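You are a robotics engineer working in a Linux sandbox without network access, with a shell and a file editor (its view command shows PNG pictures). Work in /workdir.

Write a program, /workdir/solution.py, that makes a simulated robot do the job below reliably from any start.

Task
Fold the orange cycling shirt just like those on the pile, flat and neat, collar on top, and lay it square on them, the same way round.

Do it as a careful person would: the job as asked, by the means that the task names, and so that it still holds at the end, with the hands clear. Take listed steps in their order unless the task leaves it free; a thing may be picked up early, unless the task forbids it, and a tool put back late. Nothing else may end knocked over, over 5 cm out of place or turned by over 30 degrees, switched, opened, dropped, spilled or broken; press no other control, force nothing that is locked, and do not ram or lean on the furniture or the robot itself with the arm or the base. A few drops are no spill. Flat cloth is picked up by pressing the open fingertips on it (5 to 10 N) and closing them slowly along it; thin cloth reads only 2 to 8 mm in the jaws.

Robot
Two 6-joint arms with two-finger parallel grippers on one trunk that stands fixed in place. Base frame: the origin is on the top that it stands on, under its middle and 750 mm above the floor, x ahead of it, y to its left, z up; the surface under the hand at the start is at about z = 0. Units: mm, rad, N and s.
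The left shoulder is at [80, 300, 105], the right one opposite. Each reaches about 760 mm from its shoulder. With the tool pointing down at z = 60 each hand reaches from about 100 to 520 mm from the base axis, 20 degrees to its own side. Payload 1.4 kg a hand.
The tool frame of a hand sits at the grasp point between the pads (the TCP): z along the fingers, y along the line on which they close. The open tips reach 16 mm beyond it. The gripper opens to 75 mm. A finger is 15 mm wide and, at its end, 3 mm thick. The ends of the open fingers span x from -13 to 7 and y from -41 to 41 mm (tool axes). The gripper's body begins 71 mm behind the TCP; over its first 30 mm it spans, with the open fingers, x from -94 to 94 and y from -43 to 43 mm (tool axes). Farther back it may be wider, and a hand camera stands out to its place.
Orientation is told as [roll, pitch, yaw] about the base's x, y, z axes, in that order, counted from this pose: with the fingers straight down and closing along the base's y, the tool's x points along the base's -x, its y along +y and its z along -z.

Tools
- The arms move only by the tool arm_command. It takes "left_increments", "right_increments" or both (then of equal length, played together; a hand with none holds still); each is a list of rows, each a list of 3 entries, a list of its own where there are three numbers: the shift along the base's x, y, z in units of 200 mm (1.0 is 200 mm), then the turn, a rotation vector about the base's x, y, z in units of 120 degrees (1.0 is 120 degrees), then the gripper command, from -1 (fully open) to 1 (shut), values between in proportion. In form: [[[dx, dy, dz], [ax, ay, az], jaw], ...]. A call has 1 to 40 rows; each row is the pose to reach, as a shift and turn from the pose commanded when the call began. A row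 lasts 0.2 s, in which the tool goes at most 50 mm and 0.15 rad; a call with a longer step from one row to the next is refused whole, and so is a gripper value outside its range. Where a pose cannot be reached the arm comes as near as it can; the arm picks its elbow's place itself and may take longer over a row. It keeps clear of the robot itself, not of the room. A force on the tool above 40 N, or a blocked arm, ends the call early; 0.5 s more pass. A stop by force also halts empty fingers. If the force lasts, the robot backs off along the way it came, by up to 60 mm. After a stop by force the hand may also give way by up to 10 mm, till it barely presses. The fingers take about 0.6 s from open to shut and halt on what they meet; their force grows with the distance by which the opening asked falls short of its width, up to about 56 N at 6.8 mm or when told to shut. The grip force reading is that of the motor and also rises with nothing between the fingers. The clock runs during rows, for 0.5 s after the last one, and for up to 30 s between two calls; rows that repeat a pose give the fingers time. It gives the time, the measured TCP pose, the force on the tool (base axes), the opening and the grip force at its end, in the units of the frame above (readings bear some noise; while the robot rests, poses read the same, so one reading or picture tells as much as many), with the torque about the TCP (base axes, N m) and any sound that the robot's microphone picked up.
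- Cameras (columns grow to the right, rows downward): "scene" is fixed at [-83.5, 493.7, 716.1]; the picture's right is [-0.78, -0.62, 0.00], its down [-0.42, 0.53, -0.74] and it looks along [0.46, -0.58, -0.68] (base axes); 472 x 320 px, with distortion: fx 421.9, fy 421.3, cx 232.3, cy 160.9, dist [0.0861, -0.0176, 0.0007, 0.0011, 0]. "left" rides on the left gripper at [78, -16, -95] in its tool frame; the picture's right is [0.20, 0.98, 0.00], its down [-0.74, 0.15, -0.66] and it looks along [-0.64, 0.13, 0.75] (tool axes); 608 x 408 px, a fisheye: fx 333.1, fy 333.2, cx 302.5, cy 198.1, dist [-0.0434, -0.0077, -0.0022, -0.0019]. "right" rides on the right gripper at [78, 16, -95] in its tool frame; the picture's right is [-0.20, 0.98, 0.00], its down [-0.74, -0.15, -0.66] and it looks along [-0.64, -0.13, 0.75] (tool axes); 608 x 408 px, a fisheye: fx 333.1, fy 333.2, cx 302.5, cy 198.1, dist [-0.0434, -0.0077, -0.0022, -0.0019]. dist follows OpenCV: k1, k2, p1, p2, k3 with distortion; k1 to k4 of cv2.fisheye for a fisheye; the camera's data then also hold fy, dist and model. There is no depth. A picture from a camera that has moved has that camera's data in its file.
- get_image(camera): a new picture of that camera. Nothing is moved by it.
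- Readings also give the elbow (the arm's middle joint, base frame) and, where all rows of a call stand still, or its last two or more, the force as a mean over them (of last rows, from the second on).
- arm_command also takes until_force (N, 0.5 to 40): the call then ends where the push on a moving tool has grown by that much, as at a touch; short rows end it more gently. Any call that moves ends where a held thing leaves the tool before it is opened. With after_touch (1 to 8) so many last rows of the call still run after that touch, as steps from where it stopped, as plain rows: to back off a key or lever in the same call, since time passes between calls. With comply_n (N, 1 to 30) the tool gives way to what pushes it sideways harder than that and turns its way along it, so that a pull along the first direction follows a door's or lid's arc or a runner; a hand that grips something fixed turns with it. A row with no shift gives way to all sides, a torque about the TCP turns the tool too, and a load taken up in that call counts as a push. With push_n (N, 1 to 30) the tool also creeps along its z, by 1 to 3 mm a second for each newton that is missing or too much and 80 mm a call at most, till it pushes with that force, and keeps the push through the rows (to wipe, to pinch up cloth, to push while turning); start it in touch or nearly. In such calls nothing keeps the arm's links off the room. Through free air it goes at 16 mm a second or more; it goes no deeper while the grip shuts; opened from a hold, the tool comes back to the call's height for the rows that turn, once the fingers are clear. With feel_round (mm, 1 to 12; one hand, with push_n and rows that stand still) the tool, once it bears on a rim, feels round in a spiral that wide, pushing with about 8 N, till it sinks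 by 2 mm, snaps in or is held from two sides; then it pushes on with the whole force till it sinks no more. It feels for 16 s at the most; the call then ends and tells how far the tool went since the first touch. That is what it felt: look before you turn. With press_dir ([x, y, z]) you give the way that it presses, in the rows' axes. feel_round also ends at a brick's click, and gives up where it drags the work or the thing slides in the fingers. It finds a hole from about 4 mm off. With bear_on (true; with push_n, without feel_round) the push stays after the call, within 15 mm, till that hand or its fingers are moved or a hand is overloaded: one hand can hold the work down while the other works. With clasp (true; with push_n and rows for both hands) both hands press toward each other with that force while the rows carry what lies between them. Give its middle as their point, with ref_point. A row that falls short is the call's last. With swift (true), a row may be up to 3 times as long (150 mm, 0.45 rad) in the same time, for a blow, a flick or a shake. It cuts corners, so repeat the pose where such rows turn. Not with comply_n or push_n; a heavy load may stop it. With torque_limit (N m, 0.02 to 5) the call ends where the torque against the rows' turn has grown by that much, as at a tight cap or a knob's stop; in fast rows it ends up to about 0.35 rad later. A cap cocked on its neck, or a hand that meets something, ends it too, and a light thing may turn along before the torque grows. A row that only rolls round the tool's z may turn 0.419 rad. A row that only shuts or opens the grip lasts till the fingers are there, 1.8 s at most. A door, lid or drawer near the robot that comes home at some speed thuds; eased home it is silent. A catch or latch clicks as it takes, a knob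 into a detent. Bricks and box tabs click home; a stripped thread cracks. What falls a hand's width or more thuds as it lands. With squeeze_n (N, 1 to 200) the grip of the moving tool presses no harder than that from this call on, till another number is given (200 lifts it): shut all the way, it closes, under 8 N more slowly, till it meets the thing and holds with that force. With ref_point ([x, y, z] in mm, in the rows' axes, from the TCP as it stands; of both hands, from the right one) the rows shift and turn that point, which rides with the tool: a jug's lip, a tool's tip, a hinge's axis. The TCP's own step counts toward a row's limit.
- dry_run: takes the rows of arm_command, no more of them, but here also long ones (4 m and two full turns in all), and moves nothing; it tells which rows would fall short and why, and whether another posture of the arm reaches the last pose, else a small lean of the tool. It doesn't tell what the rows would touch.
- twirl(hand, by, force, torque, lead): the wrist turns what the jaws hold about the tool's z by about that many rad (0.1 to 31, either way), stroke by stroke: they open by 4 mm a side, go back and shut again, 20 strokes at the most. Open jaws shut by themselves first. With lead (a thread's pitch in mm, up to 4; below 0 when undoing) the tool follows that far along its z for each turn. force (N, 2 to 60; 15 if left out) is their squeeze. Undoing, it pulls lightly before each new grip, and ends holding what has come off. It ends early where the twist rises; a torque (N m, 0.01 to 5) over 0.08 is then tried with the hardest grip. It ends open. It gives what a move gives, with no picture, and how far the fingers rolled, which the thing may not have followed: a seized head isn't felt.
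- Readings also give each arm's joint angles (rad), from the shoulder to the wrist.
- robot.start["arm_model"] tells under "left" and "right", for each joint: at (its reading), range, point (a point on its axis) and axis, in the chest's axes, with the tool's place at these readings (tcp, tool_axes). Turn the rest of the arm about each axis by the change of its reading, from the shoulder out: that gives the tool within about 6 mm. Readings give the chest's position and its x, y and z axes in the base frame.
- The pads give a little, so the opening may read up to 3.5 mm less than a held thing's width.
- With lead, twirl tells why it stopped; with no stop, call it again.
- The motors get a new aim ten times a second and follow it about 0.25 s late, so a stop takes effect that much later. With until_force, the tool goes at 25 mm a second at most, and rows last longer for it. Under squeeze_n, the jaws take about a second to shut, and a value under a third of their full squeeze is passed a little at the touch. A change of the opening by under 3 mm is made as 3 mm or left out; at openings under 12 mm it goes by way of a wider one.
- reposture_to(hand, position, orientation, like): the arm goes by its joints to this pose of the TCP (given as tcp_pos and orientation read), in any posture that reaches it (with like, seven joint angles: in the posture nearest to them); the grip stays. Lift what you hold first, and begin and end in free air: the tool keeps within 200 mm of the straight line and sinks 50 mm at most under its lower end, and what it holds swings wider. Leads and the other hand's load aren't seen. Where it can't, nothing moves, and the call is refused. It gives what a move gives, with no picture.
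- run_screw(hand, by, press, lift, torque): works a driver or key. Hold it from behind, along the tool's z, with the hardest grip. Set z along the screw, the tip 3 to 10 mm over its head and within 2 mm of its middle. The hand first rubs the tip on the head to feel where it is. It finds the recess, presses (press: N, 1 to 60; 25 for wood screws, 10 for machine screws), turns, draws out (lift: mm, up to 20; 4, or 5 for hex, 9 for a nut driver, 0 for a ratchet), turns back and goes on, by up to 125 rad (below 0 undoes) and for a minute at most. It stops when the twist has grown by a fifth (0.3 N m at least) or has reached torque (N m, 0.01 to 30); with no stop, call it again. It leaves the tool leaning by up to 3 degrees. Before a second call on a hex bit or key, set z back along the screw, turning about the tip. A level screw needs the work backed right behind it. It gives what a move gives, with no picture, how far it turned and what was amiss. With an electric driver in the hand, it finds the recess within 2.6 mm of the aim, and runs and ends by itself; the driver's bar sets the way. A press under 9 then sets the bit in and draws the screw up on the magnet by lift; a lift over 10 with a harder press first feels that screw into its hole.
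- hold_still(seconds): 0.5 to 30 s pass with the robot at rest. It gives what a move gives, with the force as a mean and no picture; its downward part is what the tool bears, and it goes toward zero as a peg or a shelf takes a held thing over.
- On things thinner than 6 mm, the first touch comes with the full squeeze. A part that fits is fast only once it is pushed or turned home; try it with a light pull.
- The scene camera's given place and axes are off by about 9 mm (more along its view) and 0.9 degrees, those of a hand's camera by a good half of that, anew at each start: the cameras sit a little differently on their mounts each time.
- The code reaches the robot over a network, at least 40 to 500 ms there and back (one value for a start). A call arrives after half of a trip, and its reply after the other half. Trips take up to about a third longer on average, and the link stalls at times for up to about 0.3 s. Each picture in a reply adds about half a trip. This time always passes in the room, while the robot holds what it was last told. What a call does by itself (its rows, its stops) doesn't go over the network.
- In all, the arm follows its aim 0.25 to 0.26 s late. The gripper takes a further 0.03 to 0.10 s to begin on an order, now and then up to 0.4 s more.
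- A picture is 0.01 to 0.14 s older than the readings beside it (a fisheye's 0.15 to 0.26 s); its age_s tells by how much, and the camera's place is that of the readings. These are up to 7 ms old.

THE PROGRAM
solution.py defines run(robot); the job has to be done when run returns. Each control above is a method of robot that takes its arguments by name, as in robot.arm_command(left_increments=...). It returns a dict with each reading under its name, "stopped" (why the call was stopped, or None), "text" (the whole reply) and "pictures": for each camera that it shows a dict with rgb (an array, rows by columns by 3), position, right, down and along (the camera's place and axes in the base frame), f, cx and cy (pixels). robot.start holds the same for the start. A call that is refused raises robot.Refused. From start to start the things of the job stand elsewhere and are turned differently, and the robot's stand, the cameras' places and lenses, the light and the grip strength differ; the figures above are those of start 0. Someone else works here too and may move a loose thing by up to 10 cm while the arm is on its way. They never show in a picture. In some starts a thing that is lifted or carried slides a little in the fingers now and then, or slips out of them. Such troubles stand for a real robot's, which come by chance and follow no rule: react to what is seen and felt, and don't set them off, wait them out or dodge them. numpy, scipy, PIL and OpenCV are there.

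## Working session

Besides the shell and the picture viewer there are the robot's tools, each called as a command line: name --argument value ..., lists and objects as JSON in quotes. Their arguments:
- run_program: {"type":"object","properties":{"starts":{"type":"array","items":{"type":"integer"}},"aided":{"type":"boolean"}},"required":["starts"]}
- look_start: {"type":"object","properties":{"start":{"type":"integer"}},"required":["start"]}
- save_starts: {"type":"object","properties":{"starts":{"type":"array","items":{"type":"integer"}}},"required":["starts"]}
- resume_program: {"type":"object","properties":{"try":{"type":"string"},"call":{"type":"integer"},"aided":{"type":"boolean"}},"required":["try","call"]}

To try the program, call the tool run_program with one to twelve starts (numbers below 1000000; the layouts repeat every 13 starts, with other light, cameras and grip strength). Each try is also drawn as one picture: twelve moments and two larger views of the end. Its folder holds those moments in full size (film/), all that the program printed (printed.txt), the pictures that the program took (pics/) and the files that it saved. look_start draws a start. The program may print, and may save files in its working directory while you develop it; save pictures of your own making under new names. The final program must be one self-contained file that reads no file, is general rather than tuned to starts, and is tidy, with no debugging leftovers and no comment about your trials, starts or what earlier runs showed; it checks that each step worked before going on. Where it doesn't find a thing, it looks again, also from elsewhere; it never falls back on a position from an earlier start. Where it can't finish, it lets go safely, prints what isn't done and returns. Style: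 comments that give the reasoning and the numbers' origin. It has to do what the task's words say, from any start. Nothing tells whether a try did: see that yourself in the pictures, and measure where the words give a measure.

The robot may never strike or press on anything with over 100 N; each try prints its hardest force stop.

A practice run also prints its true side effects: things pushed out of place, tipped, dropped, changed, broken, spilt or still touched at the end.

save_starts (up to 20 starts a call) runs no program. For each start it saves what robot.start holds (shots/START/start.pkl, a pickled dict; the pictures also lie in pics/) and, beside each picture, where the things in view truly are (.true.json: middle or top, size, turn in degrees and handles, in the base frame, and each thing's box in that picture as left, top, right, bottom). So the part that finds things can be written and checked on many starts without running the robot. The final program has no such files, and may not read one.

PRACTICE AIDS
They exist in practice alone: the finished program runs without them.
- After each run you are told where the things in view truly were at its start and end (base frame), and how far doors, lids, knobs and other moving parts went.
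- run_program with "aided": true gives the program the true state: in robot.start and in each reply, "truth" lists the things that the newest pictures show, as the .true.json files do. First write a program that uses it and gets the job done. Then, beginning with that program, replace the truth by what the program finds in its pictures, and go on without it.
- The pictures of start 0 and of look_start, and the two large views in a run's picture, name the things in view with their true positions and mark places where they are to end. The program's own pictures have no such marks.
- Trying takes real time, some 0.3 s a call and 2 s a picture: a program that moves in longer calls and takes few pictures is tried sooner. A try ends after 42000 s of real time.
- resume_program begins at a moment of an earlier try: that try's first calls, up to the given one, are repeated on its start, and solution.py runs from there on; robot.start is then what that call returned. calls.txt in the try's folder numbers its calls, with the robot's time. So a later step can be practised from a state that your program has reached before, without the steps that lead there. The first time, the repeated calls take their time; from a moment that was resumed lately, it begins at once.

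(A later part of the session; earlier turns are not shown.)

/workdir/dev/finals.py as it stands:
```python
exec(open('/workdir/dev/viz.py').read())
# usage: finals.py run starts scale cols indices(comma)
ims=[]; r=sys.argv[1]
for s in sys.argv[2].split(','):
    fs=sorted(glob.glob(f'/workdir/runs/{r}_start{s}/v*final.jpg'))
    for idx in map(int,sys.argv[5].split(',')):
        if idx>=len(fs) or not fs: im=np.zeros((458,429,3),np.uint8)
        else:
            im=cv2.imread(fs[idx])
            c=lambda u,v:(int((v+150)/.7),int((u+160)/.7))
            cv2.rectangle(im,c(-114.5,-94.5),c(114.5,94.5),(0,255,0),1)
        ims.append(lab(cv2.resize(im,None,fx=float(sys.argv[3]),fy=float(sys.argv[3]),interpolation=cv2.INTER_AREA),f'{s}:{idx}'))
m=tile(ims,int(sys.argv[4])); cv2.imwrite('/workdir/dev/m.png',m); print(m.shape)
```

run_program --starts '[76,77,78,79,80,81,82,83,84,86,87,88]' --aided false

```text
start 76: the program ran to its end; ended at 221 s after 118 calls; force stops 0; side effects: none; picture: runs/030_start76/film.png
truly, at the start (base frame, mm): orange cycling shirt middle [431.0, -251.0, 2.0], its own corners (two of the hem, then the upper outer ends) [[508.0, 24.0, 2.0], [716.0, -235.0, 2.0], [500.0, -519.0, 3.0], [184.0, -126.0, 3.0]], the middle of its top edge [273.0, -378.0, 2.0], 100% lying open; folded blue shirt middle [240.0, 99.0, 31.0], turned 129.0 degrees; folded yellow shirt middle [224.0, 103.0, 10.0], turned 126.0 degrees
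truly, at the end (base frame, mm): orange cycling shirt middle [251.0, 105.0, 53.0], its own corners (two of the hem, then the upper outer ends) [[178.0, 22.0, 52.0], [139.0, 89.0, 51.0], [271.0, 35.0, 56.0], [179.0, 121.0, 59.0]], the middle of its top edge [169.0, 24.0, 52.0], 27% lying open; folded blue shirt middle [240.0, 99.0, 31.0], turned 129.0 degrees; folded yellow shirt middle [224.0, 103.0, 10.0], turned 126.0 degrees
truly, parts that move: olive e-bike rear brake lever turns from 0 (shut) to 24 (open) degrees: -0 at the start, -0 to -0 on the way, -0 at the end

start 77: the program ran to its end; ended at 271 s after 118 calls; force stops 0; side effects: none; picture: runs/030_start77/film.png
truly, at the start (base frame, mm): orange cycling shirt middle [420.0, -245.0, 2.0], its own corners (two of the hem, then the upper outer ends) [[440.0, 39.0, 2.0], [696.0, -173.0, 2.0], [542.0, -494.0, 3.0], [153.0, -173.0, 3.0]], the middle of its top edge [291.0, -401.0, 2.0], 100% lying open; folded blue shirt middle [284.0, 119.0, 31.0], turned 134.0 degrees; folded yellow shirt middle [270.0, 119.0, 10.0], turned 132.0 degrees
truly, at the end (base frame, mm): orange cycling shirt middle [295.0, 132.0, 53.0], its own corners (two of the hem, then the upper outer ends) [[245.0, 49.0, 53.0], [176.0, 134.0, 47.0], [298.0, 56.0, 52.0], [215.0, 142.0, 57.0]], the middle of its top edge [217.0, 41.0, 43.0], 29% lying open; folded blue shirt middle [284.0, 119.0, 31.0], turned 135.0 degrees; folded yellow shirt middle [270.0, 119.0, 10.0], turned 132.0 degrees
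truly, parts that move: olive e-bike rear brake lever turns from 0 (shut) to 24 (open) degrees: -0 at the start, -0 to -0 on the way, -0 at the end

start 78: the program ran to its end; ended at 297 s after 149 calls; force stops 0; side effects: none; picture: runs/030_start78/film.png
truly, at the start (base frame, mm): orange cycling shirt middle [280.0, -11.0, 2.0], its own corners (two of the hem, then the upper outer ends) [[526.0, 133.0, 2.0], [495.0, -199.0, 2.0], [143.0, -252.0, 3.0], [189.0, 251.0, 3.0]], the middle of its top edge [78.0, 8.0, 2.0], 100% lying open; folded blue shirt middle [341.0, 448.0, 31.0], turned 63.0 degrees; folded yellow shirt middle [337.0, 455.0, 10.0], turned 60.0 degrees
truly, at the end (base frame, mm): orange cycling shirt middle [364.0, 456.0, 53.0], its own corners (two of the hem, then the upper outer ends) [[261.0, 461.0, 56.0], [306.0, 565.0, 48.0], [305.0, 417.0, 51.0], [351.0, 534.0, 61.0]], the middle of its top edge [256.0, 500.0, 43.0], 29% lying open

start 79: the program ran to its end; ended at 365 s after 208 calls; force stops 0; side effects: none; picture: runs/030_start79/film.png
truly, at the start (base frame, mm): orange cycling shirt middle [297.0, 34.0, 2.0], its own corners (two of the hem, then the upper outer ends) [[529.0, 200.0, 2.0], [528.0, -133.0, 2.0], [182.0, -218.0, 3.0], [183.0, 287.0, 3.0]], the middle of its top edge [94.0, 34.0, 2.0], 100% lying open; folded blue shirt middle [287.0, 499.0, 31.0], turned 101.0 degrees; folded yellow shirt middle [273.0, 498.0, 10.0], turned 99.0 degrees
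truly, at the end (base frame, mm): orange cycling shirt middle [291.0, 487.0, 54.0], its own corners (two of the hem, then the upper outer ends) [[213.0, 423.0, 53.0], [196.0, 514.0, 50.0], [248.0, 415.0, 60.0], [225.0, 506.0, 54.0]], the middle of its top edge [189.0, 444.0, 34.0], 27% lying open; folded blue shirt middle [298.0, 495.0, 31.0], turned 108.0 degrees
truly, parts that move: olive e-bike rear brake lever turns from 0 (shut) to 24 (open) degrees: -0 at the start, -0 to -0 on the way, -0 at the end

start 80: the program ran to its end; ended at 254 s after 158 calls; force stops 0; side effects: none; picture: runs/030_start80/film.png
truly, at the start (base frame, mm): orange cycling shirt middle [274.0, -3.0, 2.0], its own corners (two of the hem, then the upper outer ends) [[509.0, 159.0, 2.0], [502.0, -174.0, 2.0], [154.0, -253.0, 3.0], [164.0, 252.0, 3.0]], the middle of its top edge [71.0, 1.0, 2.0], 100% lying open; folded blue shirt middle [323.0, 481.0, 31.0], turned 121.0 degrees; folded yellow shirt middle [310.0, 486.0, 10.0], turned 118.0 degrees
truly, at the end (base frame, mm): orange cycling shirt middle [326.0, 477.0, 53.0], its own corners (two of the hem, then the upper outer ends) [[276.0, 373.0, 51.0], [225.0, 486.0, 53.0], [291.0, 423.0, 48.0], [262.0, 494.0, 63.0]], the middle of its top edge [223.0, 432.0, 43.0], 29% lying open; folded blue shirt middle [325.0, 462.0, 31.0], turned 120.0 degrees
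Not done: laying it square on the pile (the shirt's edge is 27 mm off the pile's).

start 81: the program ran to its end; ended at 282 s after 172 calls; force stops 0; side effects: none; picture: runs/030_start81/film.png
truly, at the start (base frame, mm): orange cycling shirt middle [297.0, 11.0, 2.0], its own corners (two of the hem, then the upper outer ends) [[521.0, 187.0, 2.0], [535.0, -146.0, 2.0], [193.0, -246.0, 3.0], [172.0, 258.0, 3.0]], the middle of its top edge [94.0, 2.0, 2.0], 100% lying open; folded blue shirt middle [295.0, 458.0, 31.0], turned 63.0 degrees; folded yellow shirt middle [292.0, 465.0, 10.0], turned 60.0 degrees
truly, at the end (base frame, mm): orange cycling shirt middle [302.0, 438.0, 54.0], its own corners (two of the hem, then the upper outer ends) [[193.0, 423.0, 45.0], [251.0, 535.0, 48.0], [232.0, 399.0, 57.0], [284.0, 512.0, 61.0]], the middle of its top edge [197.0, 494.0, 43.0], 28% lying open; folded blue shirt middle [297.0, 449.0, 31.0], turned 63.0 degrees
truly, parts that move: olive e-bike rear brake lever turns from 0 (shut) to 24 (open) degrees: -0 at the start, -0 to -0 on the way, -0 at the end

start 82: the program ran to its end; ended at 242 s after 118 calls; force stops 0; side effects: none; picture: runs/030_start82/film.png
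truly, at the start (base frame, mm): orange cycling shirt middle [429.0, -236.0, 2.0], its own corners (two of the hem, then the upper outer ends) [[448.0, 49.0, 2.0], [705.0, -163.0, 2.0], [552.0, -485.0, 3.0], [162.0, -165.0, 3.0]], the middle of its top edge [301.0, -393.0, 2.0], 100% lying open; folded blue shirt middle [285.0, 125.0, 31.0], turned 130.0 degrees; folded yellow shirt middle [269.0, 127.0, 10.0], turned 128.0 degrees
truly, at the end (base frame, mm): orange cycling shirt middle [299.0, 127.0, 53.0], its own corners (two of the hem, then the upper outer ends) [[267.0, 26.0, 47.0], [182.0, 123.0, 46.0], [312.0, 59.0, 53.0], [215.0, 136.0, 56.0]], the middle of its top edge [212.0, 44.0, 43.0], 29% lying open; folded blue shirt middle [285.0, 125.0, 31.0], turned 131.0 degrees; folded yellow shirt middle [269.0, 127.0, 10.0], turned 128.0 degrees
truly, parts that move: olive e-bike rear brake lever turns from 0 (shut) to 24 (open) degrees: -0 at the start, -0 to -0 on the way, -0 at the end

start 83: the program ran to its end; ended at 218 s after 118 calls; force stops 0; side effects: none; picture: runs/030_start83/film.png
truly, at the start (base frame, mm): orange cycling shirt middle [410.0, -261.0, 2.0], its own corners (two of the hem, then the upper outer ends) [[453.0, 22.0, 2.0], [691.0, -211.0, 2.0], [510.0, -519.0, 3.0], [149.0, -166.0, 3.0]], the middle of its top edge [268.0, -405.0, 2.0], 100% lying open; folded blue shirt middle [271.0, 107.0, 31.0], turned 139.0 degrees; folded yellow shirt middle [258.0, 101.0, 10.0], turned 136.0 degrees
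truly, at the end (base frame, mm): orange cycling shirt middle [275.0, 120.0, 53.0], its own corners (two of the hem, then the upper outer ends) [[241.0, 44.0, 49.0], [177.0, 110.0, 56.0], [297.0, 41.0, 56.0], [197.0, 127.0, 62.0]], the middle of its top edge [201.0, 19.0, 43.0], 28% lying open; folded blue shirt middle [271.0, 107.0, 31.0], turned 139.0 degrees; folded yellow shirt middle [258.0, 101.0, 10.0], turned 136.0 degrees
truly, parts that move: olive e-bike rear brake lever turns from 0 (shut) to 24 (open) degrees: -0 at the start, -0 to -0 on the way, -0 at the end

start 84: the program ran to its end; ended at 205 s after 118 calls; force stops 0; side effects: none; picture: runs/030_start84/film.png
truly, at the start (base frame, mm): orange cycling shirt middle [468.0, -263.0, 2.0], its own corners (two of the hem, then the upper outer ends) [[584.0, -2.0, 2.0], [752.0, -290.0, 2.0], [497.0, -537.0, 2.0], [241.0, -103.0, 3.0]], the middle of its top edge [293.0, -365.0, 2.0], 100% lying open; folded blue shirt middle [270.0, 106.0, 31.0], turned 137.0 degrees; folded yellow shirt middle [257.0, 103.0, 10.0], turned 135.0 degrees
truly, at the end (base frame, mm): orange cycling shirt middle [283.0, 123.0, 52.0], its own corners (two of the hem, then the upper outer ends) [[291.0, 20.0, 51.0], [154.0, 127.0, 53.0], [277.0, 57.0, 48.0], [195.0, 123.0, 55.0]], the middle of its top edge [195.0, 27.0, 43.0], 32% lying open; folded blue shirt middle [270.0, 106.0, 31.0], turned 137.0 degrees; folded yellow shirt middle [257.0, 103.0, 10.0], turned 135.0 degrees
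truly, parts that move: olive e-bike rear brake lever turns from 0 (shut) to 24 (open) degrees: -0 at the start, -0 to -0 on the way, -0 at the end

start 86: the program ran to its end; ended at 254 s after 155 calls; force stops 0; side effects: none; picture: runs/030_start86/film.png
truly, at the start (base frame, mm): orange cycling shirt middle [284.0, -15.0, 2.0], its own corners (two of the hem, then the upper outer ends) [[499.0, 173.0, 2.0], [530.0, -159.0, 2.0], [193.0, -277.0, 3.0], [146.0, 226.0, 3.0]], the middle of its top edge [82.0, -34.0, 2.0], 100% lying open; folded blue shirt middle [338.0, 400.0, 31.0], turned 86.0 degrees; folded yellow shirt middle [328.0, 412.0, 10.0], turned 83.0 degrees
truly, at the end (base frame, mm): orange cycling shirt middle [329.0, 401.0, 54.0], its own corners (two of the hem, then the upper outer ends) [[240.0, 366.0, 43.0], [247.0, 449.0, 52.0], [268.0, 358.0, 59.0], [277.0, 463.0, 60.0]], the middle of its top edge [213.0, 408.0, 35.0], 27% lying open; folded blue shirt middle [330.0, 394.0, 31.0], turned 87.0 degrees
truly, parts that move: olive e-bike rear brake lever turns from 0 (shut) to 24 (open) degrees: -0 at the start, -0 to -0 on the way, -0 at the end

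start 87: the program ran to its end; ended at 259 s after 153 calls; force stops 0; side effects: none; picture: runs/030_start87/film.png
truly, at the start (base frame, mm): orange cycling shirt middle [288.0, 51.0, 2.0], its own corners (two of the hem, then the upper outer ends) [[530.0, 202.0, 2.0], [508.0, -130.0, 2.0], [156.0, -193.0, 3.0], [190.0, 311.0, 3.0]], the middle of its top edge [86.0, 65.0, 2.0], 100% lying open; folded blue shirt middle [333.0, 397.0, 31.0], turned 85.0 degrees; folded yellow shirt middle [323.0, 410.0, 10.0], turned 83.0 degrees
truly, at the end (base frame, mm): orange cycling shirt middle [322.0, 383.0, 53.0], its own corners (two of the hem, then the upper outer ends) [[222.0, 324.0, 43.0], [235.0, 444.0, 43.0], [276.0, 325.0, 54.0], [272.0, 442.0, 64.0]], the middle of its top edge [204.0, 387.0, 42.0], 28% lying open
truly, parts that move: olive e-bike rear brake lever turns from 0 (shut) to 24 (open) degrees: -0 at the start, -0 to -0 on the way, -0 at the end

start 88: the program ran to its end; ended at 216 s after 118 calls; force stops 0; side effects: none; picture: runs/030_start88/film.png
truly, at the start (base frame, mm): orange cycling shirt middle [448.0, -278.0, 2.0], its own corners (two of the hem, then the upper outer ends) [[526.0, -3.0, 2.0], [733.0, -264.0, 2.0], [516.0, -546.0, 3.0], [202.0, -151.0, 3.0]], the middle of its top edge [290.0, -404.0, 2.0], 100% lying open; folded blue shirt middle [266.0, 142.0, 31.0], turned 139.0 degrees; folded yellow shirt middle [253.0, 136.0, 10.0], turned 136.0 degrees
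truly, at the end (base frame, mm): orange cycling shirt middle [288.0, 171.0, 52.0], its own corners (two of the hem, then the upper outer ends) [[290.0, 82.0, 52.0], [196.0, 148.0, 46.0], [289.0, 96.0, 51.0], [196.0, 183.0, 58.0]], the middle of its top edge [195.0, 79.0, 43.0], 30% lying open; folded blue shirt middle [268.0, 149.0, 31.0], turned 137.0 degrees; folded yellow shirt middle [254.0, 138.0, 10.0], turned 136.0 degrees; olive e-bike rear brake lever middle [9.0, -475.0, 332.0], turned to -0.0 degrees (shut 0.0, open 24.0)
truly, parts that move: olive e-bike rear brake lever turns from 0 (shut) to 24 (open) degrees: -0 at the start, -0 to -0 on the way, -0 at the end
```

```bash
cd /workdir && python3 dev/flare.py 030; python3 dev/meas.py 030 | cut -c1-130; for s in 76 77 78 79 80 81 82 83 84 86 87 88; do echo "--- $s" $(grep -E "VARIANT|FAILED|MISFIT|HOME|Traceback|STOPPED|BARE|^real|TRAILED" runs/030_start$s/log.txt | cut -c1-170); done; python3 dev/finals.py 030 76,77,78,79,80,81,82,83,84,86,87,88 0.8 4 0
```

```text
030  76 L11 pre [188 178 176 177] post [197 196 186 173] flare [ 9 18 10 -3] gap [6.8, 7.0] sep 126 dt [3.5 6.9] len 220 232
030  77 L12 pre [179 181 178 177] post [189 208 195 173] flare [11 28 17 -5] gap [6.1, 6.8] sep 128 dt [3.4 8. ] len 230 241
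030  78 L0  pre [184 181 181 180] post [202 204 188 181] flare [18 23  7  1] gap [6.0, 6.8] sep 130 dt [3.9 7.5] len 221 240
030  79 L1  pre [165 167 170 167] post [189 196 180 170] flare [24 29 11  3] gap [6.3, 5.1] sep 124 dt [4.6 6.8] len 231 231
030  80 L2  pre [193 190 186 179] post [211 211 198 178] flare [18 21 12 -1] gap [6.9, 6.3] sep 130 dt [4.4 6.2] len 225 232
030  81 L3  pre [177 177 174 174] post [189 197 186 181] flare [12 20 12  7] gap [7.0, 5.0] sep 124 dt [3.6 6.3] len 231 243
030  82 L4  pre [172 174 179 178] post [184 208 188 174] flare [12 34  9 -4] gap [6.7, 5.9] sep 127 dt [3.7 7.5] len 226 237
030  83 L5  pre [172 172 172 171] post [177 196 184 171] flare [ 5 24 12  0] gap [5.6, 6.4] sep 124 dt [3.4 6.8] len 235 242
030  84 L6  pre [173 184 186 183] post [179 193 209 186] flare [ 6  9 23  4] gap [6.5, 6.1] sep 132 dt [3.6 6.4] len 240 255
030  86 L8  pre [177 174 171 168] post [181 187 174 170] flare [ 5 13  3  3] gap [6.3, 5.4] sep 124 dt [3.9 6.4] len 233 234
030  87 L9  pre [180 177 177 179] post [201 202 185 180] flare [21 25  7  1] gap [6.5, 5.8] sep 128 dt [3.7 6.2] len 226 240
030  88 L10 pre [162 173 180 176] post [181 181 199 182] flare [19  9 19  6] gap [6.4, 5.6] sep 126 dt [3.1 6.3] len 243 253
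[ 1.    0.18  0.1  -0.18 -0.03 -0.07  0.06 -0.23] [ 13.4  10.5 126.9   5.8   6.6 176.9 175.7 230. ] [6.3 0.7 2.6 0.5 0.3 8.4 4.8 6.7]
s76 L [-96 -96 -95 -92 -90 -87] R [ 99 101  96  90  85  84] box u -114 117 v -97 101 size 197 x 232 fill 0.87 ==survey
s77 L [-95 -97 -95 -91 -90 -87] R [ 95 112 109  97  87  82] box u -116 126 v -97 112 size 208 x 241 fill 0.83 ==survey
s78 L [-99 -99 -96 -89 -87 -84] R [108 104  99  93  95  96] box u -129 111 v -99 108 size 208 x 235 fill 0.85 ==survey
s79 L [-99 -98 -96 -90 -88 -87] R [94 97 93 85 82 82] box u -123 107 v -99 97 size 197 x 230 fill 0.86 ==survey
s80 L [-91 -89 -86 -83 -83 -84] R [119 121 117 108  98  92] box u -124 114 v -91 121 size 213 x 232 fill 0.85 ==survey
s81 L [ -98 -104 -100  -90  -90  -92] R [90 94 90 87 88 88] box u -120 121 v -105 94 size 198 x 241 fill 0.88 ==survey
s82 L [-102 -114 -106  -97  -94  -91] R [90 94 90 85 82 80] box u -122 117 v -114 96 size 209 x 237 fill 0.83 ==survey
s83 L [-88 -89 -87 -83 -81 -78] R [ 90 107 103  95  90  89] box u -123 119 v -90 107 size 196 x 240 fill 0.86 ==survey
s84 L [ -86  -86 -110 -103  -96  -89] R [ 92 108 102  98  94  93] box u -118 131 v -110 108 size 218 x 247 fill 0.83 ==survey
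s86 L [-87 -85 -84 -80 -82 -83] R [ 95 102  95  91  89  87] box u -122 114 v -87 103 size 190 x 234 fill 0.88 ==survey
s87 L [-101  -99  -92  -88  -90  -89] R [101 102  98  92  89  91] box u -123 118 v -101 102 size 204 x 240 fill 0.86 ==survey
s88 L [ -75  -78 -101  -99  -96  -93] R [ 99 104 102  97  92  89] box u -112 140 v -102 104 size 202 x 251 fill 0.85 ==survey
--- 76 VARIANT 11 {'CREASE_AT_SHOULDER': 8, 'CREASE_AT_HEM': -18} TRAILED [138, 79] 181 [ 0.85 -3. 0.02 1.95 2.13 -2.6 -3.87] BARE [12.52 8.86] MISFIT [-7. -2. -3. 2.] [ 4. 0. -5. 7. 0. -10.] [ 0.1 -0.84] -0.04 real 2956
--- 77 VARIANT 12 None TRAILED [144, 79] 183 [ 3.51 6.59 -0.04 -1.44 -1.37 0.61 3.6 ] BARE [15.5 7.03] MISFIT [ 1. 1. 5. 12.] [ 4. 0. -3. 4. 11. -10.] [3.16 1.69] -0.06 real 3097
--- 78 VARIANT 3 {'CREASE_AT_SHOULDER': 8, 'CREASE_AT_HEM': -18} TRAILED [118, 55] 155 [-2.28 9.27 -0.06 0.19 0.06 1.04 1.17] BARE [10.93 2.2 ] MISFIT [ 5. 14. -3. -8.] [ 6. -2. -8. 12. 0. 2.] [-9.04 2.13] 0.0 HOME [14.28 16.05] -0.0 real 2992
--- 79 VARIANT 1 {'CREASE_AT_SHOULDER': 8, 'CREASE_AT_HEM': -18} FAILED fold_in_half FAILED fold_in_half FAILED fold_in_half TRAILED [102, 115] 175 [-1.32 8.68 -0.01 1.72 -6.7 -2.75 2.29] BARE [ 0. 10.21] MISFIT [ -9. 2. -10. -9.] [ 5. -2. -7. 3. -7. -12.] [-7.18 -2.27] -0.02 HOME [ 2.4 -7.9] 0.09 real 3488
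--- 80 VARIANT 2 None TRAILED [117, 73] 167 [-7.71 2.76 -0.04 -0.55 -1.61 0.09 1.38] BARE [ 0. 14.36] MISFIT [-4. -9. -9. -3.] [ -3. -8. -11. 27. 19. 2.] [-4.41 12.58] -0.06 Traceback (most recent call last): HOME [ -5.69 -19.36] -0.02 real 2706
--- 81 VARIANT 3 {'CREASE_AT_SHOULDER': 8, 'CREASE_AT_HEM': -18} TRAILED [68, 102] 161 [ 0.57 3.18 -0. -2.18 1.16 3.73 0.36] BARE [9.19 7.77] MISFIT [4. 6. 4. 5.] [11. 3. -2. -1. -6. -6.] [ 1.04 -3.47] 0.04 HOME [ 2.74 -9.87] -0.02 real 2860
--- 82 VARIANT 4 None TRAILED [122, 81] 179 [ 7.38 -13.99 0.03 -2.8 -8.71 -0.26 -1.51] BARE [13.77 8.27] MISFIT [-1. 4. 2. -0.] [ 19. 5. -1. 3. -4. -11.] [-2.14 -6.4 ] 0.02 real 2923
--- 83 VARIANT 5 {'CREASE_AT_SHOULDER': 8, 'CREASE_AT_HEM': -18} TRAILED [126, 82] 183 [ -2.55 -12.29 0.02 -0.58 -10.37 1.41 0.45] BARE [24.62 0. ] MISFIT [ 2. 10. 5. 3.] [ -3. -8. -12. 13. 6. -3.] [-1.57 6. ] 0.0 real 2822
--- 84 VARIANT 6 None TRAILED [127, 70] 169 [-0.1 -8.35 0.02 -0.42 -7.51 4.47 2.28] BARE [18.93 0. ] MISFIT [ 3. 4. 14. 8.] [-9. 14. -2. -1. 7. -0.] [4.39 0.13] -0.05 real 2700
--- 86 VARIANT 8 {'CREASE_AT_SHOULDER': 8, 'CREASE_AT_HEM': -18} TRAILED [129, 52] 148 [-11.23 -8.8 -0.04 -0.23 -3.44 -1.08 -0.23] BARE [13.95 11.01] MISFIT [ 7. 4. -4. -1.] [ -7. -11. -10. 9. -1. -5.] [-4. 5.24] -0.03 HOME [-11.79 -4.1 ] 0.01 real 2657
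--- 87 VARIANT 9 None TRAILED [81, 99] 165 [-2.22 29.73 -0.05 -1.9 2.38 3.45 6.95] BARE [ 8.86 12.48] MISFIT [ 8. 7. -6. 1.] [ 6. -6. -5. 6. -0. -5.] [-3.54 1.36] -0.01 HOME [-14.76 -18.06] 0.06 real 2777
--- 88 VARIANT 10 None TRAILED [87, 77] 141 [ 2.08 -5.33 -0.03 -3.62 -5.46 1.02 1.42] BARE [20.34 4.49] MISFIT [ -5. -15. 24. 24.] [-17. 9. 2. 11. 7. -3.] [14.66 1.48] -0.12 real 2825
(1104, 1380, 3)
```

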